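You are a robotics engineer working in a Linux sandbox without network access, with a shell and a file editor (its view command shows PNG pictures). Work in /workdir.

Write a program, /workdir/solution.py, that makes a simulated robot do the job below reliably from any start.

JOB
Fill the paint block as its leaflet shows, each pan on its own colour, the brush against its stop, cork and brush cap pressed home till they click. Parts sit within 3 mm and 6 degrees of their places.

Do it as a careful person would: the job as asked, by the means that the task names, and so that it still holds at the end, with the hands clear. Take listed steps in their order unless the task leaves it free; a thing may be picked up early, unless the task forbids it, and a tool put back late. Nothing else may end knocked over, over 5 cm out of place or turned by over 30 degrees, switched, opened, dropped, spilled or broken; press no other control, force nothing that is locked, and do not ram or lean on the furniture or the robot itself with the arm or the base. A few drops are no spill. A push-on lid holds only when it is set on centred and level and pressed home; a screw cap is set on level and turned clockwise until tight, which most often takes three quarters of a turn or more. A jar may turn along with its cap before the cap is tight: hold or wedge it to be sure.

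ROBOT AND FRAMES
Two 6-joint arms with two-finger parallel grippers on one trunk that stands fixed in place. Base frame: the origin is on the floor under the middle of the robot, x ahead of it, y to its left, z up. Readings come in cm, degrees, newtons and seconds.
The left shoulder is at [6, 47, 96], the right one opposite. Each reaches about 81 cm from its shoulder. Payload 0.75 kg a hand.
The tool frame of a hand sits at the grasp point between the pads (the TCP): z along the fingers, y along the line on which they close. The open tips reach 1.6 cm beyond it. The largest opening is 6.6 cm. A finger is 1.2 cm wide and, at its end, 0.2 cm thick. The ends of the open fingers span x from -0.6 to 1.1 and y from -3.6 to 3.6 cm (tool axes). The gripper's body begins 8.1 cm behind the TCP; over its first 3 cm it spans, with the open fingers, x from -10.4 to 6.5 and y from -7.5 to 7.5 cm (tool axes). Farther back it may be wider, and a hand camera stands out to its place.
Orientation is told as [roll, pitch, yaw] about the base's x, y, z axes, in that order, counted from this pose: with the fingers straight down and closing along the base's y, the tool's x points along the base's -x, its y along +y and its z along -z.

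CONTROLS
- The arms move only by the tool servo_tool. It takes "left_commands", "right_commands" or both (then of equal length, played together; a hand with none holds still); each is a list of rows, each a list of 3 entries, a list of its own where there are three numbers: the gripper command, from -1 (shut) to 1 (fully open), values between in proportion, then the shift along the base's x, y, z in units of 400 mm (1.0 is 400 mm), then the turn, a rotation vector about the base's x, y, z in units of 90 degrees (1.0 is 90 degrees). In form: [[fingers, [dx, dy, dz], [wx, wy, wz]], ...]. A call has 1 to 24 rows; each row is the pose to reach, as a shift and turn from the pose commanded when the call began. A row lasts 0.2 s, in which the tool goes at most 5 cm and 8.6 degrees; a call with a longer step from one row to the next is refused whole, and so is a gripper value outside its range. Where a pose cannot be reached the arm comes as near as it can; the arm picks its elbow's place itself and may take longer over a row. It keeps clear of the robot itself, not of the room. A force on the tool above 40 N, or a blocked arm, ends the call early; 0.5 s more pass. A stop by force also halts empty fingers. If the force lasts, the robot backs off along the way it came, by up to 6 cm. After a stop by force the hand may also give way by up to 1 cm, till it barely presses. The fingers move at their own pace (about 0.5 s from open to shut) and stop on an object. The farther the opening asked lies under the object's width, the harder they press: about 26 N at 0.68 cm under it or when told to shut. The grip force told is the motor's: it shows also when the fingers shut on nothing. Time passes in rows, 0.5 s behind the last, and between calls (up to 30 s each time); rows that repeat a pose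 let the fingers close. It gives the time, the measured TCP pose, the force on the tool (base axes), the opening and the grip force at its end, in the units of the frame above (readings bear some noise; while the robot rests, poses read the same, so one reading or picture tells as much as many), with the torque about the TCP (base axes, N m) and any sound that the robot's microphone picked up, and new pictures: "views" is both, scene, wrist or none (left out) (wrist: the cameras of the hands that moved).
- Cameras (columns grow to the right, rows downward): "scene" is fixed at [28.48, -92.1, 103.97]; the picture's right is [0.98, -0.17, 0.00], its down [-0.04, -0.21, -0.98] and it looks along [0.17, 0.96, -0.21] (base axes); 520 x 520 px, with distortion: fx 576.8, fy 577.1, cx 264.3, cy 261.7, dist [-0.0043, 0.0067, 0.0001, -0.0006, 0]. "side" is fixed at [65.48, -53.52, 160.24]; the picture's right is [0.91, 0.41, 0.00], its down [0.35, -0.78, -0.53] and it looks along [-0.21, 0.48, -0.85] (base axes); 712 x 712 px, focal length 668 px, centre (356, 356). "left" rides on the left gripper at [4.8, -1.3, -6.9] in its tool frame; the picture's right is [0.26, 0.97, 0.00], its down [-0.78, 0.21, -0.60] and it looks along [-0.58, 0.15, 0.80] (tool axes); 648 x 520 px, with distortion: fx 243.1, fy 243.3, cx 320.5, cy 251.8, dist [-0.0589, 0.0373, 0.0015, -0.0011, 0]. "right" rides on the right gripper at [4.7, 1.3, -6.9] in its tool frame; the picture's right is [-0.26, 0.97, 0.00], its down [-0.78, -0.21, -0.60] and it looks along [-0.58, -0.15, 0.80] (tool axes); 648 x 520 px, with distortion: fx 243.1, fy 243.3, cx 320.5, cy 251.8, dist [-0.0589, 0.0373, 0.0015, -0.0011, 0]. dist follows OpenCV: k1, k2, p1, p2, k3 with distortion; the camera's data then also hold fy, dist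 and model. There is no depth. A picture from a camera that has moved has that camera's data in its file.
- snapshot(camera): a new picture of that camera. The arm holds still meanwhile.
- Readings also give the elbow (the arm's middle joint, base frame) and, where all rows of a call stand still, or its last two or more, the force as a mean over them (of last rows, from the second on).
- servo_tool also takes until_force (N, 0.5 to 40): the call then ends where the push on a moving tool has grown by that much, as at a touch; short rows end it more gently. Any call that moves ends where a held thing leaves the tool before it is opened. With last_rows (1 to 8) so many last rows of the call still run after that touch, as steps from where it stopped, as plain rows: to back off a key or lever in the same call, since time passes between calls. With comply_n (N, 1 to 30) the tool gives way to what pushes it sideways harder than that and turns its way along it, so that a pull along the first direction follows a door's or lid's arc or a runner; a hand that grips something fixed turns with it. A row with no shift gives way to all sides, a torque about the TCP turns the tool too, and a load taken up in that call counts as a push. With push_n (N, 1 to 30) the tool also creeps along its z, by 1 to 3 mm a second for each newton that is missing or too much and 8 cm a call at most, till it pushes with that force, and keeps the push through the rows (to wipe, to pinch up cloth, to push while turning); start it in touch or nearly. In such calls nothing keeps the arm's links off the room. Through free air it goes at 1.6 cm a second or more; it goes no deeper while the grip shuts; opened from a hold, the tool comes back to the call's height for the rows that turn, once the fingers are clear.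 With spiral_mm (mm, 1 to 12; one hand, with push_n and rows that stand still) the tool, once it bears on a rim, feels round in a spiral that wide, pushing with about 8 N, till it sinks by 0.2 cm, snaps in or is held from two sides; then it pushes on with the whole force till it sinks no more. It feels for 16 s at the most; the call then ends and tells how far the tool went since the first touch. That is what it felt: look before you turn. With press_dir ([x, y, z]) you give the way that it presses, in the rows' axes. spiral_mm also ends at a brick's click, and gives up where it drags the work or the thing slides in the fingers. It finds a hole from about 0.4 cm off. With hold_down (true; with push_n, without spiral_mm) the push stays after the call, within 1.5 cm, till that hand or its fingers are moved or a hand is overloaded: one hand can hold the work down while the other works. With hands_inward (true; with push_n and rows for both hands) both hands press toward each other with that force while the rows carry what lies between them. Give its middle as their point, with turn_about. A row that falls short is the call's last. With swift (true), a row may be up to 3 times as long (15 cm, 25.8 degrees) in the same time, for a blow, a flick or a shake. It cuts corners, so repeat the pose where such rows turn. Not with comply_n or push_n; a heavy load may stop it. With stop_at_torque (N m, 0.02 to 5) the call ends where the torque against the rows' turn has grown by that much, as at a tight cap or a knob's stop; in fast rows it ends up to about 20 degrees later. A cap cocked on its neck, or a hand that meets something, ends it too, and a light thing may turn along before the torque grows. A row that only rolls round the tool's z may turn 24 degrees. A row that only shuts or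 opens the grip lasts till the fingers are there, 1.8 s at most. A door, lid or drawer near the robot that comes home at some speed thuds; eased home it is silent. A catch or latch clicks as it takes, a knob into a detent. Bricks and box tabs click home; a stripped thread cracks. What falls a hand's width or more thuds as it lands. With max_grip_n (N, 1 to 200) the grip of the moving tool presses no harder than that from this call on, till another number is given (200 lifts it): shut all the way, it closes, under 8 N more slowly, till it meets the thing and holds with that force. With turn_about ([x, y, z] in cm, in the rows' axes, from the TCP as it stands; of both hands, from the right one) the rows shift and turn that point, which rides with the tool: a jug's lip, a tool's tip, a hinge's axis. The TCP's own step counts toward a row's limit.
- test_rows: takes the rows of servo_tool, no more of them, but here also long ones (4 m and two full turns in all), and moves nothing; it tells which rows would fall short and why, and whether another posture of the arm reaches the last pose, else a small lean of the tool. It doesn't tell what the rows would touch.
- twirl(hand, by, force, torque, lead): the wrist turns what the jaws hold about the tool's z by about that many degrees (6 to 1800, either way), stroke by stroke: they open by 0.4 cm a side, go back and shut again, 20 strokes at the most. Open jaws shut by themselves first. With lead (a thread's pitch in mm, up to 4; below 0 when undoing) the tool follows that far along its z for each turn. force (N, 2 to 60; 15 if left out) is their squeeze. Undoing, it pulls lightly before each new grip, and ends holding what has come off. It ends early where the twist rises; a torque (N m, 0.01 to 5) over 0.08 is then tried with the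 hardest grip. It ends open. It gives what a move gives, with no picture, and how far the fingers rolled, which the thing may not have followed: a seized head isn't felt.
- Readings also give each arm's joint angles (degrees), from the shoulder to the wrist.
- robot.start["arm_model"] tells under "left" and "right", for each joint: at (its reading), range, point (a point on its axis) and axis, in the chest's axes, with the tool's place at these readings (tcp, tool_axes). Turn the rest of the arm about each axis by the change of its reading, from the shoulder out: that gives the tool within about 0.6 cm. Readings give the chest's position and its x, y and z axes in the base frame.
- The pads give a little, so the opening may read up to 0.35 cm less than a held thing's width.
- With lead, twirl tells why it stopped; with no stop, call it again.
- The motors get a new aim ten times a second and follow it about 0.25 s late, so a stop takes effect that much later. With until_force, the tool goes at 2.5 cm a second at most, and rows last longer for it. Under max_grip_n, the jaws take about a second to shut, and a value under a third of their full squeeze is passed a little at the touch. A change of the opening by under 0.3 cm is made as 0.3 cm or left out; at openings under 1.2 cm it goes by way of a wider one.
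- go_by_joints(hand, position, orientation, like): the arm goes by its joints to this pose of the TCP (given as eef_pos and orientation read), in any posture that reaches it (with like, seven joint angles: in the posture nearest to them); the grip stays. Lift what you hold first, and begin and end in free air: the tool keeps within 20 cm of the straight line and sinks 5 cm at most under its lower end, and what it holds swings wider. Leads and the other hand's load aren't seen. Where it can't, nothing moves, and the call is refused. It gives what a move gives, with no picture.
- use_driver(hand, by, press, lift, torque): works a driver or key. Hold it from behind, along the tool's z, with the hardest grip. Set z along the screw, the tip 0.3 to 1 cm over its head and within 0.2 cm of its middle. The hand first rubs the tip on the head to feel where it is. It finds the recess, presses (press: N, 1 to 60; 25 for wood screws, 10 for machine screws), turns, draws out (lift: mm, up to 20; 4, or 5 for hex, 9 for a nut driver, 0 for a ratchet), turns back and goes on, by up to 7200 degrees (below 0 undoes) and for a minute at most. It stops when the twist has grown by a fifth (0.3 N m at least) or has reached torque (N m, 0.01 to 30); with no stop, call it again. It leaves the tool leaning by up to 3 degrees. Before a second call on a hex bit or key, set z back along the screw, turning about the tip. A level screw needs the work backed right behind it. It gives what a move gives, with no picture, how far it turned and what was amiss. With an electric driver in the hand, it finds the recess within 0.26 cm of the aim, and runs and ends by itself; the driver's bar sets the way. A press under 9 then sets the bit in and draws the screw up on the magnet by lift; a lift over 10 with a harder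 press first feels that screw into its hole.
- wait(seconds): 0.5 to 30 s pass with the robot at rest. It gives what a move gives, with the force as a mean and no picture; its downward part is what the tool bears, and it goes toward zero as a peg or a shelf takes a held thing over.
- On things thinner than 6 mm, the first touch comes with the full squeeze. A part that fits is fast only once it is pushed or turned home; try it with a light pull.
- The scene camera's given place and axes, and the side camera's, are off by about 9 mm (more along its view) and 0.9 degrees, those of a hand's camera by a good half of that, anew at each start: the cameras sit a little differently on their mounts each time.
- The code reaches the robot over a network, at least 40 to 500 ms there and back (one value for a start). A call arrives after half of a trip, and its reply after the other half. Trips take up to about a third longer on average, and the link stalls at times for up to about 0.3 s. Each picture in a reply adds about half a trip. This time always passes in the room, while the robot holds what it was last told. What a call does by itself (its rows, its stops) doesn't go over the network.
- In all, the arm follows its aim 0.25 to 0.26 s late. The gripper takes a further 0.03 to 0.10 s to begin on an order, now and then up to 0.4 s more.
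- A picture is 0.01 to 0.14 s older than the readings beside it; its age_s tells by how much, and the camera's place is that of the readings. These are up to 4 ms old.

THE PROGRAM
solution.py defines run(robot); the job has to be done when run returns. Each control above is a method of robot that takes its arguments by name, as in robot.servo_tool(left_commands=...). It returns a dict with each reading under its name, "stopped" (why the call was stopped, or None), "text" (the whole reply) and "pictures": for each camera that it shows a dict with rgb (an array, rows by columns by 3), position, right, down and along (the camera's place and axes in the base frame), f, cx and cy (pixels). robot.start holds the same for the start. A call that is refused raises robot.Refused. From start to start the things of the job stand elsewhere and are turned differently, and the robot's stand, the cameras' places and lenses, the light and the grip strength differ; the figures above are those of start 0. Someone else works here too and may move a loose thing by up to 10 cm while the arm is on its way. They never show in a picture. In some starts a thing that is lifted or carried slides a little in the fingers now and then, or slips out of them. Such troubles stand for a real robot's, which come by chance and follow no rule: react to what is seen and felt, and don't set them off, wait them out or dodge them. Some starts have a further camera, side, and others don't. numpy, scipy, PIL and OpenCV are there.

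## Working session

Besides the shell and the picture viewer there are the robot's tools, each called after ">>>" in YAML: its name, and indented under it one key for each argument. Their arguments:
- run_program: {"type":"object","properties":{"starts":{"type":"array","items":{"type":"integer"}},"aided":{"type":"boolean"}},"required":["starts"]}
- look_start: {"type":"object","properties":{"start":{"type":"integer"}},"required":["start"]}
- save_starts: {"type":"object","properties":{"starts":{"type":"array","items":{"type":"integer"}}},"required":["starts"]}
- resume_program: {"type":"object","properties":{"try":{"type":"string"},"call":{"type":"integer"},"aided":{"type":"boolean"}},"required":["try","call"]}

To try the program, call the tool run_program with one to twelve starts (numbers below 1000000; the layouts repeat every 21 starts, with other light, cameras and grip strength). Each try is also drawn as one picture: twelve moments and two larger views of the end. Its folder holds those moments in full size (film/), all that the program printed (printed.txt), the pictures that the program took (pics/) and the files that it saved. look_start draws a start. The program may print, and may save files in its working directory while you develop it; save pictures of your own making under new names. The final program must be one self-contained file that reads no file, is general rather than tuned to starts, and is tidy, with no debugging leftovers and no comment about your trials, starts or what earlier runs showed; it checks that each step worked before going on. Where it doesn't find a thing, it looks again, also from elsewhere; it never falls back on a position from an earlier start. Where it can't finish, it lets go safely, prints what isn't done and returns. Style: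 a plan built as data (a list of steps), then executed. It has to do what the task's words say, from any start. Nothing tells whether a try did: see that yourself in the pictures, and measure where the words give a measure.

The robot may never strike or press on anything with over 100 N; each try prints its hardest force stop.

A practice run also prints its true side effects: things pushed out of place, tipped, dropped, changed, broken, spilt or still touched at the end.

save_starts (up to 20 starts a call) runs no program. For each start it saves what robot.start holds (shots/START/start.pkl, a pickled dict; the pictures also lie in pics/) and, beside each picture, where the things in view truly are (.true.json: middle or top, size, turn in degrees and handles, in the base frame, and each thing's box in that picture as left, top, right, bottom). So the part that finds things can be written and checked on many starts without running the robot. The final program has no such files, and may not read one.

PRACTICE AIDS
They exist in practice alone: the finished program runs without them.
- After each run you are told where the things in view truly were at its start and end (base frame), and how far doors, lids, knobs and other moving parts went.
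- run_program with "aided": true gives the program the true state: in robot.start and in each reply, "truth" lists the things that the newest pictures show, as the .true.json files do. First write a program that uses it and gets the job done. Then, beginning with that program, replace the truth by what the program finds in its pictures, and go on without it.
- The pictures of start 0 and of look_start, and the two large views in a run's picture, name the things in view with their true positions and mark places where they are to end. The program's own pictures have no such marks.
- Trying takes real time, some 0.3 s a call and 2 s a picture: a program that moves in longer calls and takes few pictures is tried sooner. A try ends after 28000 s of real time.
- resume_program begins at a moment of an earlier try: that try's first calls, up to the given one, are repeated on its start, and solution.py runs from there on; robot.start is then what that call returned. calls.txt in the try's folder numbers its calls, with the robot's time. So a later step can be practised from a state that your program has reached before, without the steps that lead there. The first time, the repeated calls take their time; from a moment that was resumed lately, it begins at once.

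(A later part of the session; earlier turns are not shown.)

```bash
cd /workdir && cat src/d_arm.py src/a_geometry.py src/b_kit.py; cat x_drop.py
```

```text
# ---------------------------------------------------------------- the arms

JOINTS = [0, 1, 3, 4, 5, 6]
FINGERS_DOWN = np.diag([-1.0, 1.0, -1.0])

# How far each joint sags for each cm that the upper arm, the forearm and the hand stand out.
SAG = np.radians([[0, 0, 0], [0.88, 0.63, 0.16], [0, 0.43, 0.22], [0, 0, 0], [0, 0, 0.27], [0, 0, 0]]) / 30
PLAY = np.radians([0.1, 0.17, 0.35, 0.14, 0.17, 0.14])  # half of each joint's friction band, with no load
PLAY_PER_SAG = np.array([0, 0.54, 0, 0, 0, 0])
STIFFNESS = 100 * np.array([43, 265, 227, 10.4, 37.1, 10.4])    # of each joint, N cm per radian
SPAN = 60.6                                             # from the shoulder to the wrist, stretched out
WRIST, TIP = np.array([0.0, 0.0, -20.0]), np.array([0.25, 0.0, 1.6])    # in the tool's frame
OPEN = 6.6


class Trouble(Exception):
    """A step did not come out as meant."""


def tool_at(tip, bearing, pitch):
    """The tool with its fingertips at a point, leaning by `pitch` so that they point along `bearing`."""
    rotation = turn(UP * bearing) @ turn(-LEFT * pitch) @ FINGERS_DOWN
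    return frame(rotation, tip - rotation @ TIP)


class Chain:
    """An arm's kinematics as its motors read them."""

    def __init__(self, start, side):
        model = start["arm_model"][side]
        chest = frame(np.array(start["chest axes"]).T, start["chest position"])
        self.home = np.radians(model["at"])[JOINTS]
        self.range = np.radians(model["range"])[JOINTS]
        self.points = carry(chest, model["point"])[JOINTS]
        self.axes = unit(np.array(model["axis"])[JOINTS] @ chest[:3, :3].T)
        self.tool = chest @ frame(upright(np.array(model["tool_axes"]).T), model["tcp"])
        self.shoulder = self.points[1]

    def links(self, joints):
        links = [np.eye(4)]
        for axis, point, angle in zip(self.axes, self.points, joints - self.home):
            rotation = turn(axis * angle)
            links.append(links[-1] @ frame(rotation, point - rotation @ point))
        return np.array(links)

    def pose(self, joints):
        return self.links(joints)[-1] @ self.tool

    def motion(self, joints):
        """The tool's pose, and the step that it makes for each joint's turn."""
        links = self.links(joints)
        tool = links[-1] @ self.tool
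        axes = np.einsum("nij,nj->ni", links[:-1, :3, :3], self.axes)
        points = np.einsum("nij,nj->ni", links[:-1, :3, :3], self.points) + links[:-1, :3, 3]
        return tool, np.hstack([np.cross(axes, tool[:3, 3] - points), axes]).T

    def lead(self, joints, ways=0):
        """How far the aim lies from the joints when they have come to rest from turning these ways (1, -1 or 0)."""
        links = self.links(joints)
        bends = [carry(links[k], self.points[k]) for k in (1, 2, 4)] + [carry(links[-1], self.tool[:3, 3])]
        sag = SAG @ np.diff(bends, axis=0) @ np.cross(links[1][:3, :3] @ self.axes[1], UP)
        return ways * (PLAY + PLAY_PER_SAG * abs(sag)) - sag

    def solve(self, pose, joints):
        """The joint angles near `joints` that give this pose, or None."""
        for _ in range(40):
            tool, jacobian = self.motion(joints)
            step = np.linalg.lstsq(jacobian, gap(tool, pose), rcond=None)[0]
            joints = joints + step * min(1.0, 0.3 / max(abs(step).max(), 1e-9))
            if abs(step).max() < 1e-4:
                return joints
        return None

    def posture(self, pose):
        """The elbow-up joint angles for a pose, or None."""
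        bearing = heading(carry(pose, WRIST) - self.shoulder)
        roll = wrap(bearing + np.pi / 2 - heading(pose[:3, 1]))
        mirror = np.sign(self.axes[0, 2])
        joints = self.solve(pose, np.array([mirror * bearing, 0.8, 1.0, 0.0, 1.1, mirror * roll]))
        return None if joints is None else wrap(joints)

    def allows(self, joints, with_room):
        """Whether the joints are within their ranges and the wrist is bent, with room to move on if asked for."""
        margin = np.radians([5, 0.5, 5, 8, 5, 8] if with_room else [2, 0.5, 2, 2, 2, 2])
        return (joints is not None and joints[4] > (0.25 if with_room else 0.12)
                and ((self.range[:, 0] + margin < joints) & (joints < self.range[:, 1] - margin)).all())


class Arm:
    """One arm. Its poses are true ones: readings corrected by what its camera has shown."""

    def __init__(self, robot, side):
        self.robot, self.side = robot, side
        self.chain = Chain(robot.start, side)
        self.errors = np.zeros(18)                      # of the joints, at the tool, at the shoulder
        self.joints = self.chain.home
        self.aim = self.joints + 0.75 * self.chain.lead(self.joints)
        self.drift = np.zeros(6)                        # of the aim, beyond what weight and friction explain
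        self.width = OPEN
        self.reply = robot.start
        self.mount = self.drawn_mount = inv(self.chain.tool) @ View(robot.start["pictures"][side]).pose
        self.cloth = CLOTH                              # as its camera last showed it
        self.part, self.held = None, None               # what it holds, and that part's pose in the tool's frame
        self.hold = None                                # the tool's pose in that part's frame when it was taken
        self.parked = self.clicked = False

    def reading(self, name):
        return self.reply[f"{self.side}_{name}"]

    def footing(self, errors):
        shoulder = frame(origin=self.chain.shoulder)
        return nudged(shoulder, errors[12:]) @ inv(shoulder)

    def pose_at(self, joints, errors=None):
        errors = self.errors if errors is None else errors
        return self.footing(errors) @ self.chain.pose(joints + errors[:6]) @ nudged(np.eye(4), errors[6:12])

    @property
    def pose(self):
        return self.pose_at(self.joints)

    def bearing(self, point):
        return heading(point - self.chain.shoulder)

    def spare(self, poses):
        """How much farther the wrist could go with ease; under the shoulder's height, its joint ends sooner."""
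        wrist = inv(nudged(np.eye(4), self.errors[6:12])) @ np.r_[WRIST, 1]
        line = (poses @ wrist)[..., :3] - self.chain.shoulder - self.errors[12:15]
        return SPAN * np.cos(np.maximum(0.23, 0.2 - np.arcsin(unit(line)[..., 2]))) - norm(line, axis=-1)

    def lean_for(self, points):
        """About how many degrees the tool has to lean outward to reach the table at these points."""
        leans, shoulder = np.arange(0, 61, 5), self.chain.shoulder
        tools = np.array([tool_at((shoulder[0] + 66, shoulder[1], TABLE + 1.5), 0, lean) for lean in np.radians(leans)])
        return np.interp(norm(points[..., :2] - shoulder[:2], axis=-1), 66 + self.spare(tools), leans, right=90)

    def within_reach(self, pose):
        """The pose, drawn toward the shoulder as far as need be."""
        return shifted(pose, along(self.bearing(carry(pose, WRIST))) * min(0.0, self.spare(pose) + 0.5))

    def joints_for(self, pose, near=None):
        """Readings at which the tool truly has this pose, or None."""
        if self.spare(pose) < -1.3:
            return None
        bare = inv(self.footing(self.errors)) @ pose @ inv(nudged(np.eye(4), self.errors[6:12]))
        joints = self.chain.posture(bare) if near is None else self.chain.solve(bare, near + self.errors[:6])
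        return joints - self.errors[:6] if self.chain.allows(joints, near is None) else None

    def through(self, poses, joints=None):
        """Joint angles that lead through the poses, one after the other."""
        path = [self.joints if joints is None else joints]
        for pose in poses:
            path.append(self.joints_for(pose, path[-1]))
            if path[-1] is None:
                raise Trouble(f"the {self.side} arm can't reach there")
        return path[1:]

    def line(self, goal, step, joints=None):
        """Joint angles along a straight line to the goal."""
        start = self.pose if joints is None else self.pose_at(joints)
        whole = gap(start, goal)
        count = int(np.ceil(max(norm(whole[:3]) / step, norm(whole[3:]) / (0.04 * step), 1)))
        return self.through([nudged(start, whole * k / count) for k in range(1, count + 1)], joints)

    def aims_for(self, path):
        """Aims that lead each joint by its friction, so that the arm itself keeps to the path."""
        aims, joints, lead = [self.aim], self.joints, self.aim - self.joints
        for goal in path:
            moves = abs(goal - joints) > np.radians(0.05)
            lead = np.where(moves, self.chain.lead(goal, np.sign(goal - joints)) + self.drift, lead)
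            joints = np.where(moves, goal, joints)
            last, step = aims[-1], joints + lead - aims[-1]
            way = gap(self.chain.pose(last), self.chain.pose(last + step))
            count = int(np.ceil(max(norm(way[:3]) / 4.6, norm(way[3:]) / 0.135, 1e-3)))
            aims += [last + step * k / count for k in range(1, count + 1)]
        return aims[1:]

    def commands(self, aims):
        origin = self.chain.pose(self.aim)
        steps = [gap(origin, self.chain.pose(aim)) for aim in aims]
        return {f"{self.side}_commands": [[float(self.width / OPEN * 2 - 1), (step[:3] / 40).tolist(),
                                           (step[3:] / (np.pi / 2)).tolist()] for step in steps]}

    def follow(self, path, rest=1, look=False, free=True):
        """Runs along joint angles, through `free` air or not, and takes a picture at the end if asked to."""
        before, aims = ([self.joints] + path)[max(len(path) - 3, 0)], self.aims_for(path)
        aims += aims[-1:] * rest
        self.parked = False
        while aims:
            batch, aims = aims[:24], aims[24:]
            reply = self.robot.servo_tool(**self.commands(batch), views="wrist" if look and not aims else "none")
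            self.note(reply, batch[-1])
            if reply["stopped"]:
                raise Trouble(f"the {self.side} arm stopped: {reply['stopped']}")
        if free:
            meant = path[-1] - before
            surplus = self.aim - self.joints - self.chain.lead(self.joints, np.sign(meant))
            self.drift += np.clip(abs(meant) / np.radians(4), 0.0, 0.12) * (surplus - self.drift)

    def note(self, reply, aim):
        self.reply = reply
        self.clicked |= any(sound in reply["text"] for sound in ("snap", "click"))
        rotation = Rotation.from_euler("xyz", self.reading("orientation"), degrees=True).as_matrix()
        rough = np.radians(self.reading("joint angles"))[JOINTS]
        fine = self.chain.solve(frame(rotation @ FINGERS_DOWN, self.reading("eef_pos")), rough)
        self.joints = rough if fine is None else fine
        if reply["stopped"] or "out of reach" in reply["text"]:
            force = np.array(self.reading("contact_force")) * (not reply["stopped"])
            aim = self.aim_to_press(-force, self.joints) - 0.25 * self.chain.lead(self.joints)
        self.aim = aim

    def move(self, goal, step, **options):
        self.follow(self.line(goal, step), **options)

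    def reach(self, goal, step, tolerance, tries):
        """Moves to a pose, and tries again while the fingertips end too far off."""
        for _ in range(tries):
            self.move(goal, step)
            if norm(carry(self.pose, TIP) - carry(goal, TIP)) < tolerance:
                return

    def descend(self, goal, pause):
        """Comes down on a pose, with a pause at a height over it to set the aim right."""
        self.reach(shifted(goal, UP * pause), 0.6, 0.4, 2)
        self.reach(goal, 0.35, 0.35, 2)

    def lift(self, height, **options):
        pose = self.pose
        first = self.line(self.within_reach(shifted(pose, UP * min(height, 1.0))), 0.5)
        self.follow(first + self.line(self.within_reach(shifted(pose, UP * height)), 1.5, first[-1]), **options)

    def grip(self, width, **options):
        """Sets the fingers and tells the opening that they come to."""
        self.width = min(width, OPEN)
        self.follow([self.joints], rest=3, free=False, **options)
        return self.reading("grip_width")

    def aim_to_press(self, force, joints):
        """The aim that lies past these joint angles by as much as a force at the fingertips bends the arm."""
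        tool, jacobian = self.chain.motion(joints)
        bend = np.r_[force, np.cross(tool[:3, :3] @ TIP, force)] @ jacobian / STIFFNESS
        return joints + self.chain.lead(joints) + self.drift + bend


def press(forces, anchors=()):
    """Lets each arm press with about its force (N, base axes), from its anchor (joint angles) or from where it is."""
    goals = {arm: arm.aim_to_press(force, dict(anchors).get(arm, arm.joints)) for arm, force in forces.items()}
    commands = {}
    for arm, goal in goals.items():
        commands.update(arm.commands([arm.aim + (goal - arm.aim) * min(1, k / 6) for k in range(1, 9)]))
    reply = next(iter(forces)).robot.servo_tool(**commands, views="none")
    for arm, goal in goals.items():
        arm.note(reply, goal)
"""Fills a travel paint block with its pans, dish, pot, cork, brush and brush cap, by the hands' cameras.

The job is the list PLAN at the end of the file; run() works through it.
"""
import copy
from itertools import product

import cv2
import numpy as np
from scipy.linalg import block_diag
from scipy.optimize import linear_sum_assignment
from scipy.spatial.transform import Rotation

inv = np.linalg.inv
norm = np.linalg.norm
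AHEAD, LEFT, UP = np.eye(3)


# ---------------------------------------------------------------- geometry (cm, radians)

def unit(v):
    return np.asarray(v, float) / np.maximum(norm(v, axis=-1, keepdims=True), 1e-12)


def turn(vector):
    return cv2.Rodrigues(np.asarray(vector, float))[0]


def turn_vector(rotation):
    return Rotation.from_matrix(rotation[:3, :3]).as_rotvec()


def frame(rotation=np.eye(3), origin=(0, 0, 0)):
    pose = np.eye(4)
    pose[:3, :3] = rotation
    pose[:3, 3] = origin
    return pose


def flat(x, y, z, yaw=0.0):
    return frame(turn(UP * yaw), (x, y, z))


def shifted(poses, shift):
    return frame(origin=shift) @ poses


def carry(pose, points):
    return np.asarray(points, float) @ pose[:3, :3].T + pose[:3, 3]


def nudged(pose, step):
    """The pose after a shift and a turn about its origin, both in the parent's axes."""
    return frame(turn(step[3:]) @ pose[:3, :3], pose[:3, 3] + step[:3])


def gap(pose, other):
    """The step that nudges `pose` onto `other`."""
    return np.r_[other[:3, 3] - pose[:3, 3], turn_vector(other[:3, :3] @ pose[:3, :3].T)]


def heading(vector):
    return np.arctan2(vector[1], vector[0])


def along(angle):
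    return np.array([np.cos(angle), np.sin(angle), 0.0])


def wrap(angle):
    return (angle + np.pi) % (2 * np.pi) - np.pi


def ring(count):
    angles = np.arange(count) * 2 * np.pi / count
    return np.c_[np.cos(angles), np.sin(angles), np.zeros(count)]


def box_corners(low, high):
    return np.array([[x, y, z] for x in (low[0], high[0]) for y in (low[1], high[1])
                     for z in (low[2], high[2])], float)


def upright(matrix):
    """The rotation nearest to a matrix."""
    u, _, v = np.linalg.svd(matrix)
    return u @ v


def tilt(pose):
    return np.arccos(np.clip(pose[2, 2], -1, 1))
# ---------------------------------------------------------------- the kit, as its leaflet shows it

TABLE = 74.0
BLOCK_HALF = np.array([10.0, 8.2])
BLOCK_HEIGHT = 1.6
WELL_DEPTH = 0.7

# Colours as they look where the table's cloth looks like CLOTH.
CLOTH = np.array([160.0, 183.0, 200.0])
WOOD = np.array([250.0, 205.0, 140.0])
WHITE = np.array([280.0, 277.0, 270.0])
PAINT = {"red": (232, 83, 77), "orange": (280, 175, 105), "yellow": (280, 250, 105),
         "blue": (103, 135, 215), "purple": (146, 98, 185), "pink": (280, 197, 216),
         "black": (90, 87, 86), "brown": (159, 115, 88), "green": (114, 177, 103)}
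COLOURS = dict(PAINT, cloth=CLOTH, dish=(240, 236, 226), pot=(65, 125, 116), cork=(238, 187, 112),
               brush=(146, 146, 90), ferrule=(225, 222, 220), bristles=(180, 110, 72), cap=(245, 210, 105),
               white=WHITE)
DARKEST = {"cloth": 0.5, "dish": 0.6, "pot": 0.25, "brush": 0.6, "ferrule": 0.55, "bristles": 0.55, "cap": 0.4,
           "white": 0.6}
BRIGHTEST = {"cap": 1.7}
LENIENCE = {"ferrule": 0.5, "bristles": 0.7, "cap": 0.6}

# Round parts stand on a foot (radius, height); rods lie on their side (radius, length).
CAPPED = "capped brush"
SIZES = {**{name: (1.4, 1.6) for name in PAINT}, "dish": (2.4, 1.8), "pot": (2.0, 4.2), "cork": (2.0, 2.2),
         "brush": (0.65, 12.6), "cap": (0.65, 4.2), CAPPED: (0.65, 13.8)}
PARTS = [name for name in SIZES if name != CAPPED]
BRUSHES, RODS = ("brush", CAPPED), ("brush", CAPPED, "cap")

# The height of a rod's axis over the table, and its doubt: the brush may lie on its rest or beside it.
LYING = {"brush": (1.15, 0.3), CAPPED: (0.65, 0.04), "cap": (0.65, 0.04)}

BRUSH_TIP, CAP_MOUTH = 6.3 * AHEAD, -2.1 * AHEAD

# Wells in the block's frame, whose origin is the middle of its top: x, y, radius.
WELLS = {name: (1.6 - 4.4 * (i % 3), 5.6 - 4.4 * (i // 3), 1.45) for i, name in enumerate(PAINT)}
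WELLS.update(dish=(6.6, -1.6, 2.45), pot=(6.6, 5.0, 2.05))

# The brush's bed along the block's edge: its stop and its two pairs of pegs.
BED = -6.7
FITTINGS = [box_corners((-7.2, BED - 0.8, 0), (-6.6, BED + 0.8, 1.0))] + [
    box_corners((x - 0.3, BED - 1.1, 0), (x + 0.3, BED + 1.1, 0.62)) for x in (-4.8, 4.8)]

# Where each part belongs. The brush's x points to its tip, the cap's to its closed end.
HOMES = {name: flat(x, y, -WELL_DEPTH) for name, (x, y, _) in WELLS.items()}
HOMES.update({"cork": shifted(HOMES["pot"], UP * 3.24), "cap": flat(4.5, BED, 0.65),
              **{name: flat(-0.3, BED, 0.65) for name in BRUSHES}})
# stress test: the fingers let go in mid-carry now and then
_rng=[];_dropped={}
_fo2=Arm.follow
def _dropper(arm,path,*a,**k):
    if not _rng:_rng.append(np.random.default_rng(int(abs(arm.robot.start['left_eef_pos'][0]*1000+arm.robot.start['right_eef_pos'][1]*77))+DROP_SEED))
    r=_rng[0]
    if arm.part and sys._getframe(1).f_code.co_name=='travel' and len(path)>8 and _dropped.get(arm.part,0)<1 and r.random()<DROP_P.get(arm.part,DROP_P['pan']):
        _dropped[arm.part]=1
        aims=arm.aims_for(path);n=int(r.integers(4,min(len(aims)-1,21)));batch=aims[:n+2];c=arm.commands(batch)
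        for row in next(iter(c.values()))[n-1:]:row[0]=float(min((diameter(arm.part)+.5)/OPEN*2-1,1))
        arm.parked=False;arm.note(arm.robot.servo_tool(**c,views='none'),batch[-1])
        log('DROPPED',arm.part,'row',n,'of',len(aims),(arm.pose@arm.held)[:3,3]);print('(let go of',arm.part,')')
        _fo2(arm,[arm.joints],rest=3,free=False)
        raise Trouble('the held thing left the tool')
    return _fo2(arm,path,*a,**k)
Arm.follow=_dropper
DROP_SEED=7;DROP_P=dict(pan=.13,dish=.3,pot=.5,cork=.5,brush=.35,cap=.7)
```

```bash
cd /workdir && for s in 50 51 56; do echo == $s; grep -n -i -E "drop|trouble|reach|can't|not " runs/031_start$s/dev.txt | tail -22 | cut -c1-220; ls runs/031_start$s | head -20; done
```

```text
== 50
51:[33] DROPPED dish row 10 of 20 [ 43.16 -17.4   77.79]
52:[34] TROUBLE the held thing left the tool ['act', 'draw_block_near', 'set_aside', 'g', 'put_down', 'travel', '_dropper']
143:[118] DROPPED blue row 9 of 15 [50.17  3.39 77.82]
144:[119] TROUBLE the held thing left the tool ['act', 'seat', 'insert', 'bring', 'travel', '_dropper']
245:[200] DROPPED pot row 18 of 20 [51.09 -3.24 78.21]
246:[201] TROUBLE the held thing left the tool ['act', 'seat', 'insert', 'bring', 'travel', '_dropper']
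321:[254] DROPPED cap row 10 of 27 [ 44.99 -22.72  79.92]
322:[255] TROUBLE the held thing left the tool ['act', 'thread', 'bring', 'travel', '_dropper']
352:[267] TROUBLE the right arm stopped: stopped in row 18 (right hand): the held thing left the tool; the commanded pose is now the measured one ['act', 'thread', 'bring', 'travel', '_dropper', '_follow', 'follow']
433:[300] TROUBLE the cap can't be taken in a way that serves ['act', 'thread', 'fetch']
514:[332] TROUBLE the cap can't be taken in a way that serves ['act', 'thread', 'fetch']
593:[364] TROUBLE the cap can't be taken in a way that serves ['act', 'thread', 'fetch']
672:[396] TROUBLE the cap can't be taken in a way that serves ['act', 'thread', 'fetch']
calls.txt
dev.txt
film
film.png
keep.pkl
moves.pkl
pics
printed.txt
solution.py
state.pkl
== 51
127:[103] DROPPED pink row 8 of 13 [48.11  3.31 77.96]
128:[104] TROUBLE the held thing left the tool ['act', 'seat', 'insert', 'bring', 'travel', '_dropper']
183:[143] DROPPED green row 7 of 13 [45.22  4.24 77.71]
184:[144] TROUBLE the held thing left the tool ['act', 'seat', 'insert', 'bring', 'travel', '_dropper']
218:[165] DROPPED dish row 10 of 14 [ 45.49 -11.46  77.71]
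219:[166] TROUBLE the held thing left the tool ['act', 'seat', 'insert', 'bring', 'travel', '_dropper']
266:[196] DROPPED cork row 5 of 13 [ 57.14 -23.97  78.72]
267:[197] TROUBLE the held thing left the tool ['act', 'cork', 'insert', 'bring', 'travel', '_dropper']
326:[238] DROPPED cap row 19 of 24 [41.23 -9.56 82.76]
327:[239] TROUBLE the held thing left the tool ['act', 'thread', 'bring', 'travel', '_dropper']
360:[245] TROUBLE the cap is out of reach ['act', 'thread', 'fetch', 'set_aside']
381:[247] TROUBLE the cap is out of reach ['act', 'thread', 'fetch', 'set_aside']
386:[259] TROUBLE expected a matrix (2-D array), got a 1 array ['act', 'look_again', 'g', 'recognise', 'find_parts']
420:[259] TROUBLE the cap is out of reach ['act', 'thread', 'fetch', 'set_aside']
441:[261] TROUBLE the cap is out of reach ['act', 'thread', 'fetch', 'set_aside']
462:[263] TROUBLE the cap is out of reach ['act', 'thread', 'fetch', 'set_aside']
calls.txt
dev.txt
film
film.png
keep.pkl
moves.pkl
pics
printed.txt
solution.py
state.pkl
== 56
185:[156] DROPPED dish row 5 of 16 [38.64 -9.29 77.67]
186:[157] TROUBLE the held thing left the tool ['act', 'seat', 'insert', 'bring', 'travel', '_dropper']
252:[204] DROPPED brush row 14 of 24 [43.67 -1.51 82.17]
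253:[205] TROUBLE the held thing left the tool ['act', 'lay', 'bring', 'travel', '_dropper']
279:[209] TROUBLE the brush is out of reach ['act', 'lay', 'fetch', 'set_aside']
299:[211] TROUBLE the brush is out of reach ['act', 'lay', 'fetch', 'set_aside']
322:[223] TROUBLE the brush is out of reach ['act', 'lay', 'fetch', 'set_aside']
342:[225] TROUBLE the brush is out of reach ['act', 'lay', 'fetch', 'set_aside']
362:[227] TROUBLE the brush is out of reach ['act', 'lay', 'fetch', 'set_aside']
calls.txt
dev.txt
film
film.png
keep.pkl
moves.pkl
pics
printed.txt
solution.py
state.pkl
```

```bash
cd /workdir && sed -n 320,435p runs/031_start50/dev.txt | cut -c1-200; ls runs/031_start50/film runs/031_start50/pics | tail -30; cat mont.py
```

```text
[253]    picked True 1.21 [ 0.21  0.   -0.01  0.23  0.23 -0.14]
[254] DROPPED cap row 10 of 27 [ 44.99 -22.72  79.92]
[255] TROUBLE the held thing left the tool ['act', 'thread', 'bring', 'travel', '_dropper']
[255] == make safe t 54
[257]    block right 0.68/0.97 316 [ 0.02 -0.06 -0.04 -0.17 -0.09 -0.07]
[257]    FOUND BLOCK [45.64  2.87 -1.51]
[257] == look over the table t 54
[257] block [ 45.64   2.87 -86.38] front 35.75 {} ['cap']
[257] == draw the block near t 54
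[257] == seat the red pan t 54
[257] == seat the orange pan t 54
[257] == seat the yellow pan t 54
[257] == seat the blue pan t 54
[257] == seat the purple pan t 54
[257] == seat the pink pan t 54
[257] == seat the black pan t 54
[257] == seat the brown pan t 54
[257] == seat the green pan t 54
[257] == seat the dish t 54
[257] == seat the pot t 54
[257] == cork the pot t 54
[257] == lay the brush against its stop t 54
[257] == lead the cap over the bristles t 54
[259]    recognise; still lost []
[261]    block right 0.47/0.61 110 [ 1.78 -1.77  0.35 -0.28 -0.22  0.36]
[261]    sight cap 1.00 0.99 [ 44.39 -27.73  74.6 ] [-0.21 -0.03 -0.04 -0.23 -1.15  1.06]
[261]    mouth False [83.86 88.98 51.18] [134.84 124.07  68.74] [ 44.39 -27.73  74.6 ] 169.70324535332614
[261] pick cap right at [ 44.39 -27.73  74.6 ] lean 0 swerve -37
[263]    block right 0.00/0.00 0 [-1.06  0.93 -0.    0.    0.    0.  ]
[263]    sight cap 1.00 0.94 [ 44.54 -27.74  74.63] [ 0.16 -0.01  0.02  0.19  1.04  0.6 ]
[266]    picked True 1.21 [-0.01  0.   -0.03  0.17  0.1  -0.02]
[267]    note ['stopped in row 18 (right hand): the held thing left the tool; the commanded pose is now the measured one'] stopped in row 18 (right hand): the held thing left the tool; the commanded p
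[267] TROUBLE the right arm stopped: stopped in row 18 (right hand): the held thing left the tool; the commanded pose is now the measured one ['act', 'thread', 'bring', 'travel', '_dropper', '_follow'
[267] == make safe t 56
[270]    block right 0.70/0.98 322 [ 0.04  0.    0.02 -0.2  -0.13 -0.01]
[270]    FOUND BLOCK [45.68  2.87 -1.51]
[270] == look over the table t 56
[270] block [ 45.68   2.87 -86.36] front 35.75 {} ['cap']
[270] == draw the block near t 56
[270] == seat the red pan t 56
[270] == seat the orange pan t 56
[270] == seat the yellow pan t 56
[270] == seat the blue pan t 56
[270] == seat the purple pan t 56
[270] == seat the pink pan t 56
[270] == seat the black pan t 56
[270] == seat the brown pan t 56
[270] == seat the green pan t 56
[270] == seat the dish t 56
[270] == seat the pot t 56
[270] == cork the pot t 56
[270] == lay the brush against its stop t 56
[270] == lead the cap over the bristles t 56
[272]    recognise; still lost []
[273]    block right 0.87/0.98 98 [-0.08  0.   -0.09  0.11  0.03  0.16]
[273]    sight cap 0.96 0.26 [42.47 -9.16 74.66] [-0.12  0.09 -0.   -0.15 -0.18 -1.06]
[273]    LOST cap
[273]    seated? cap 0.42 0.40 [ 0.19  0.03  0.09 -0.23  1.29  0.06]
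[273]    seated? cap 0.39 0.37 [-0.18  0.12  0.03 -2.22 -1.28  1.39]
[273]    recognise; still lost ['cap']
[275]    recognise; still lost []
[276]    block right 0.90/1.00 96 [ 0.01  0.04 -0.04  0.19  0.03  0.06]
[276]    sight cap 0.87 0.21 [42.58 -9.26 74.67] [ 0.02 -0.11  0.    0.51  0.62 -0.9 ]
[276]    LOST cap
[276]    seated? cap 0.32 0.30 [ 0.23  0.02  0.07 -0.12  0.67 -0.32]
[276]    recognise; still lost ['cap']
[278]    recognise; still lost []
[279]    block right 0.76/0.89 93 [-0.03  0.12  0.    0.04  0.1   0.15]
[279]    sight cap 0.81 0.12 [43.55 -9.98 74.64] [ 0.99 -0.84 -0.02 -0.28 -0.35 -0.81]
[279]    LOST cap
[279]    seated? cap 0.41 0.33 [ 0.2  -0.04 -0.14 -0.45 -0.38  3.72]
[279]    recognise; still lost ['cap']
[281]    recognise; still lost []
[282]    block right 0.76/0.89 87 [-0.02 -0.01 -0.01  0.04  0.05  0.07]
[282]    sight cap 0.82 0.11 [ 43.6  -10.01  74.63] [ 1.03 -0.81 -0.04 -0.37 -0.46 -0.62]
[282]    LOST cap
[282]    seated? cap 0.43 0.33 [ 0.67 -0.5  -0.5  -2.13 -1.79  7.51]
[282]    recognise; still lost ['cap']
[284]    recognise; still lost []
[285]    block right 0.78/0.90 91 [-0.02  0.04  0.    0.01  0.04 -0.05]
[285]    sight cap 0.72 0.12 [43.55 -9.94 74.65] [ 0.94 -0.76 -0.02 -0.78 -0.97  0.13]
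[285]    LOST cap
[285]    seated? cap 0.50 0.42 [ 1.06 -0.9  -0.72 -0.92 -0.77  9.01]
[285]    recognise; still lost ['cap']
[287]    recognise; still lost []
[288]    block right 0.89/1.00 97 [ 0.08 -0.1  -0.02  0.25 -0.01 -0.12]
[288]    sight cap 0.93 0.23 [42.62 -9.27 74.66] [ 0.07 -0.09  0.    0.24  0.28 -1.01]
[288]    LOST cap
[288]    seated? cap 0.37 0.35 [ 0.17 -0.26  0.28 -0.03  0.19 -1.16]
[288]    recognise; still lost ['cap']
[290]    recognise; still lost []
[291]    block right 0.87/0.97 97 [-0.01  0.03 -0.02  0.23  0.    0.08]
[291]    sight cap 0.87 0.24 [42.44 -9.11 74.66] [-0.09  0.06 -0.01  0.12  0.14 -0.39]
[291]    LOST cap
[291]    seated? cap 0.32 0.31 [ 0.23  0.04  0.09 -0.1   0.54 -0.89]
[291]    recognise; still lost ['cap']
[293]    recognise; still lost []
[294]    block right 0.78/0.88 94 [-0.02  0.1   0.01 -0.05  0.06  0.1 ]
[294]    sight cap 0.85 0.12 [ 43.59 -10.02  74.62] [ 1.   -0.87 -0.04 -0.35 -0.44 -0.65]
[294]    LOST cap
[294]    seated? cap 0.40 0.32 [ 0.32 -0.3  -0.34 -1.1  -0.92  5.45]
[294]    recognise; still lost ['cap']
[296]    recognise; still lost []
[297]    block right 0.77/0.89 91 [-0.   -0.    0.03 -0.04  0.01 -0.03]
[297]    sight cap 0.81 0.12 [43.53 -9.99 74.63] [ 1.   -0.8  -0.03 -0.47 -0.58  0.54]
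[297]    LOST cap
[297]    recognise; still lost ['cap']
[299]    recognise; still lost []
[300]    block right 0.88/1.00 94 [ 0.04 -0.05 -0.02  0.24  0.08  0.01]
[300]    sight cap 0.88 0.23 [42.65 -9.26 74.67] [ 0.01 -0.09  0.    0.07  0.1  -1.79]
[300]    LOST cap
[300]    seated? cap 0.31 0.30 [ 0.15  0.03  0.04  0.24 -1.38  0.05]
[300]    recognise; still lost ['cap']
[300] TROUBLE the cap can't be taken in a way that serves ['act', 'thread', 'fetch']
[300] == make safe t 69
[302]    block right 0.69/0.97 326 [ 0.03  0.05  0.02 -0.18 -0.11 -0.1 ]
438_right.json
438_right.png
439_right.json
439_right.png
440_right.json
440_right.png
441_right.json
441_right.png
442_right.json
442_right.png
443_right.json
443_right.png
444_right.json
444_right.png
445_right.json
445_right.png
446_right.json
446_right.png
447_right.json
447_right.png
448_right.json
448_right.png
449_right.json
449_right.png
450_right.json
450_right.png
451_right.json
451_right.png
454_right.json
454_right.png
import sys,cv2,numpy as np
def mont(ims,cols,out,scale=1):
    ims=[cv2.resize(i,None,fx=scale,fy=scale,interpolation=cv2.INTER_CUBIC if scale>1 else cv2.INTER_AREA) if scale!=1 else i for i in ims]
    h=max(i.shape[0] for i in ims);w=max(i.shape[1] for i in ims)
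    ims=[cv2.copyMakeBorder(i,0,h-i.shape[0],0,w-i.shape[1],cv2.BORDER_CONSTANT) for i in ims]
    while len(ims)%cols: ims.append(np.zeros_like(ims[0]))
    cv2.imwrite(out,np.vstack([np.hstack(ims[j:j+cols]) for j in range(0,len(ims),cols)]))
if __name__=='__main__':
    out=sys.argv[1];cols=int(sys.argv[2]);sc=float(sys.argv[3])
    ims=[]
    for f in sys.argv[4:]:
        im=cv2.imread(f);cv2.putText(im,f.split('/')[-1][:-4],(5,20),0,.6,(0,0,255),2);ims.append(im)
    mont(ims,cols,out,sc)
```

View /workdir/runs/031_start50/film.png

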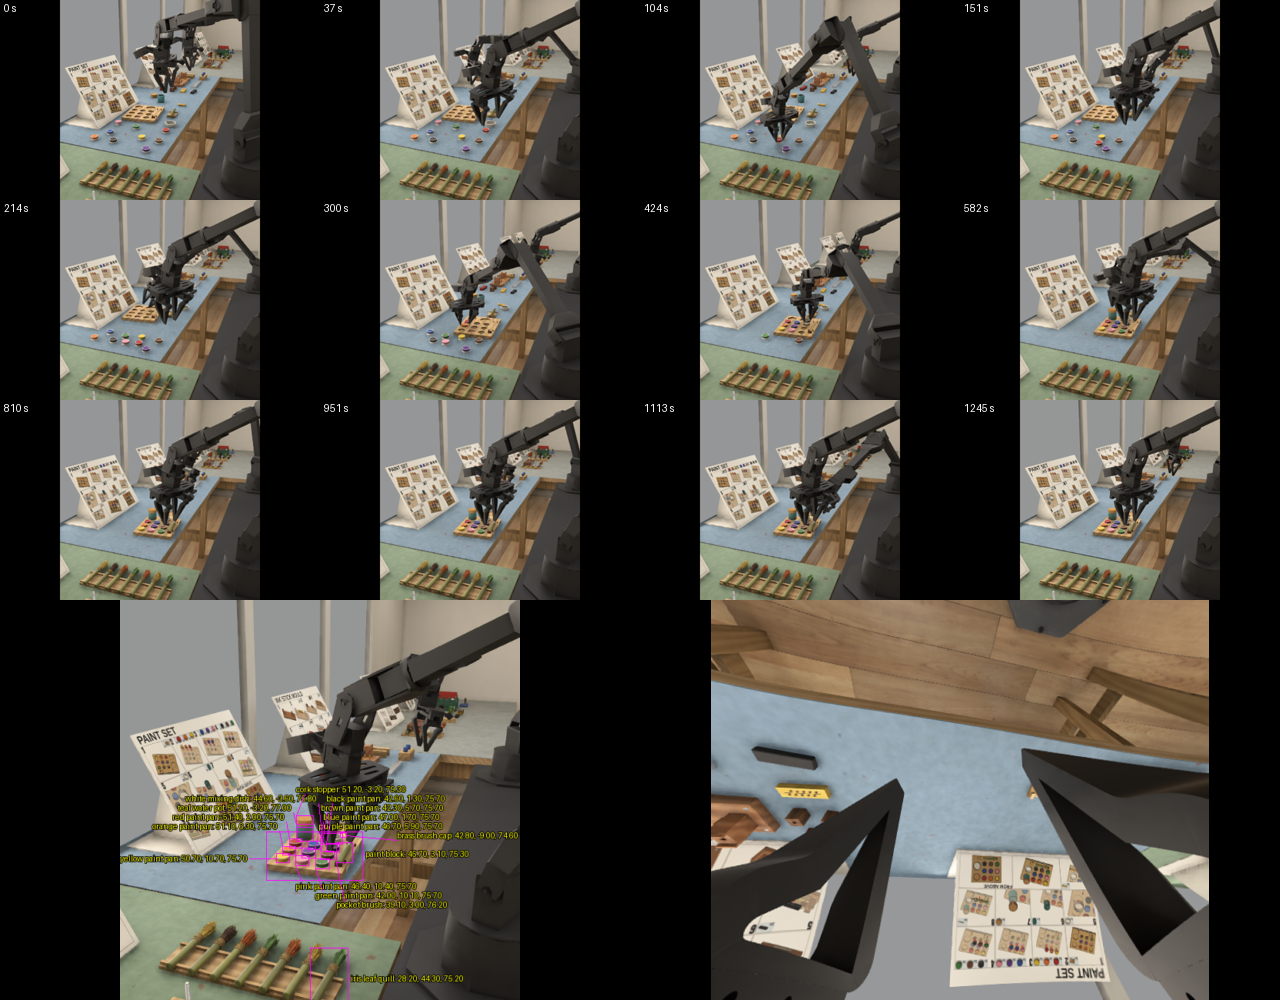

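```bash
cd /workdir && ls runs/031_start50/pics | grep -E "^(27[0-9])_.*png"; python mont.py a.png 2 1 runs/031_start50/pics/{271,272,273,279}_right.png; cat src/f_finding.py | sed -n 95,225p
```

```text
277_right.png
278_right.png
    picture, seen = view.from_above(low, high, height + (0 if name in RODS else length), step)
    gaps = colour_gap(picture, colour or next(iter(patches(name))), view.cloth)
    like = (np.exp(-gaps ** 2 / 2) * seen).astype(np.float32)
    cells = np.stack(np.meshgrid(*[np.arange(-26, 27) * step] * 2, indexing="ij"), -1)
    yaws = np.radians(np.arange(0, 180, 10)) if name in RODS else [0.0]
    merits = []
    for yaw in yaws:
        if name in RODS:
            beyond = (abs(cells @ turn(UP * yaw)[:2, :2]) - (min(length / 2, 4.5), radius)).max(-1)
        else:
            beyond = norm(cells, axis=-1) - radius + 0.15
        inside, around = beyond < 0, (beyond > 0.5) & (beyond < 1.3)
        merits.append(cv2.filter2D(like, -1, inside / inside.sum() - around / around.sum(),
                                   borderType=cv2.BORDER_CONSTANT))
    merits, poses = np.array(merits), []
    for _ in range(3):
        k, i, j = np.unravel_index(merits.argmax(), merits.shape)
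        if merits[k, i, j] > 0.15:
            pose = flat(low[0] + step * i, low[1] + step * j, height, yaws[k])
            poses += [pose @ flat(0, 0, 0, end) @ flat(1.8, 0, 0) for end in (0, np.pi)] if name in BRUSHES else [pose]
        merits[:, max(i - 12, 0):i + 13, max(j - 12, 0):j + 13] = 0
    return poses


def fit_part(view, name, pose, shifts, turns, sweep, axes=None, outline=None):
    """A part fitted near `pose`. It may shift and turn along and about `axes` (its own if left out)."""
    outline = outline or (lambda eye: part_outline(name, eye))
    view = view.tints() if name in RODS else view
    expected = inv(view.pose) @ pose
    axes = expected[:3, :3] if axes is None else view.pose[:3, :3].T @ axes
    yaws = np.radians([-6, -3, 0, 3, 6]) if name in RODS and turns[2] > 3 else [0]
    steps = np.maximum(np.array(sweep) / 9, 0.1)
    poses = np.vstack([swept(expected @ flat(0, 0, 0, yaw), axes, sweep, steps) for yaw in yaws])
    start = best_of(view, poses, outline(inv(expected)[:3, 3]))
    fit = Fit(view, outline, expected, spread_of(axes, shifts, turns), [4, 3, 2, 2], start)
    fit.world = view.pose @ fit.pose
    return fit


def strip(start, end):
    """Points along a rod."""
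    return np.array([[x, y, 0] for x in np.linspace(start, end, 8) for y in (-0.15, 0, 0.15)])


def patches(name):
    """Points of a part that show one colour, by the colour's name."""
    radius, height = SIZES[name]
    if name == "brush":
        return {"brush": strip(-5.3, 2.3), "ferrule": strip(3.2, 3.8), "bristles": strip(4.6, 5.3)}
    if name == CAPPED:
        return {"brush": strip(-5.3, 2.3), "cap": strip(3.2, 6.4)}
    if name == "cap":
        return {"cap": strip(-1.5, 1.5)}
    radii = [radius - 0.15] * 2 if name == "dish" else [0.35 * radius, 0.65 * radius]
    return {name: np.vstack([ring(12) * r for r in radii]) + height * UP}


def colour_at(view, points):
    pixels = view.pixels(points)
    shown = view.clear(pixels)
    return np.median(sample(view.rgb, pixels)[shown], axis=0) if shown.mean() > 0.3 else None


def colour_merit(view, name, pose):
    """How well the picture shows the part's colours at this pose, from 0 to 1."""
    gaps = []
    for patch, points in patches(name).items():
        colour = colour_at(view, carry(pose, points))
        gaps.append(2.0 if colour is None else colour_gap(colour, patch, view.cloth) * LENIENCE.get(patch, 1.0))
    return float(np.exp(-np.sum(np.square(gaps)) / 5))


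def body_points(name, margin=0.0):
    """Points that span a part, in its own frame."""
    radius, length = SIZES[name]
    if name in RODS:
        hoop = (radius + margin) * ring(8)[:, [2, 0, 1]]
        return np.vstack([hoop + x * AHEAD for x in np.linspace(-1, 1, int(length)) * (length / 2 + margin)])
    return np.vstack([(radius + margin) * ring(12) + z * UP for z in (0, length + margin)])


def bare_around(view, name, pose):
    """The share of bare cloth in a band round a part's image."""
    inner, outer = [view.cover([carry(inv(view.pose) @ pose, body_points(name, margin))], 0) for margin in (0.3, 0.9)]
    band = (outer > inner) & (view.hidden == 0)
    return view.bare[band].mean() if band.any() else 0.0


def fit_lying(view, name, pose, sweep):
    """A part fitted as it stands or lies, with a merit from 0 to 1."""
    height, doubt = LYING.get(name, (0.0, 0.15))
    pose = flat(*pose[:2, 3], TABLE + height, heading(pose[:3, 0]))
    fit = fit_part(view, name, pose, [1, 1, doubt], [0.01, 1, 6] if name in RODS else [1, 1, 0.01], [sweep, sweep, 0])
    fit.merit = fit.share * min(1.0, fit.shown / 0.85) * colour_merit(view, name, fit.world)
    if fit.merit > 0.1:
        too_little, enough = {"brush": (-0.06, 0.24), "cap": (0.3, 0.9)}.get(name, (-0.17, 0.68))
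        fit.merit *= np.interp(bare_around(view, name, fit.world), (too_little, enough), (0, 1))
    return fit


def fit_seated(view, name, pose):
    """A part fitted as it sits on the block, perhaps aslant, with a merit from 0 to 1."""
    if name in RODS:
        fits = [fit_part(view, name, pose, [0.6, 0.4, 0.3], [0.01, 3, 4], [1.2 * k, 0.8 * k, 0]) for k in (0.25, 1)]
    else:
        fits = [fit_part(view, name, pose, [0.3] * 3, [10, 10, 0.01], [0.8 * k] * 3,
                         outline=lambda eye: round_outline(name, eye, sunk=True)) for k in (0.25, 1)]
    fit = max(fits, key=lambda fit: fit.share)
    fit.merit = fit.share * colour_merit(view, name, fit.world)
    return fit


def is_home(miss):
    return norm(miss[:2, 3]) < 0.3 and abs(miss[2, 3]) < 0.25 and tilt(miss) < np.radians(4)


def shows_mouth(view, pose):
    """Whether the end of the cap at its -x, which faces the camera, is dark inside."""
    face = colour_at(view, carry(pose, 0.25 * ring(8)[:, [2, 0, 1]] + CAP_MOUTH))
    side = colour_at(view, carry(pose, strip(-1.5, 1.5)))
    if face is None or side is None:
        raise Trouble("the cap's end is hidden")
    return face.sum() < 0.17 * side.sum()


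def shows(view, name, pose):
    """Whether a picture should show a part at this pose, whole and near enough."""
    points = carry(pose, np.vstack(list(patches(name).values())))
    return view.clear(view.pixels(points)).all() and norm(pose[:3, 3] - view.pose[:3, 3]) < 40

[ WARN:0@0.018] global loadsave.cpp:275 findDecoder imread_('runs/031_start50/pics/271_right.png'): can't open/read file: check file path/integrity
[ WARN:0@0.018] global loadsave.cpp:275 findDecoder imread_('runs/031_start50/pics/272_right.png'): can't open/read file: check file path/integrity
[ WARN:0@0.018] global loadsave.cpp:275 findDecoder imread_('runs/031_start50/pics/273_right.png'): can't open/read file: check file path/integrity
[ WARN:0@0.018] global loadsave.cpp:275 findDecoder imread_('runs/031_start50/pics/279_right.png'): can't open/read file: check file path/integrity
Traceback (most recent call last):
  File "/workdir/mont.py", line 13, in <module>
    mont(ims,cols,out,sc)
    ~~~~^^^^^^^^^^^^^^^^^
  File "/workdir/mont.py", line 4, in mont
    h=max(i.shape[0] for i in ims);w=max(i.shape[1] for i in ims)
  File "/workdir/mont.py", line 4, in <genexpr>
    h=max(i.shape[0] for i in ims);w=max(i.shape[1] for i in ims)
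          ^^^^^^^
AttributeError: 'NoneType' object has no attribute 'shape'
```

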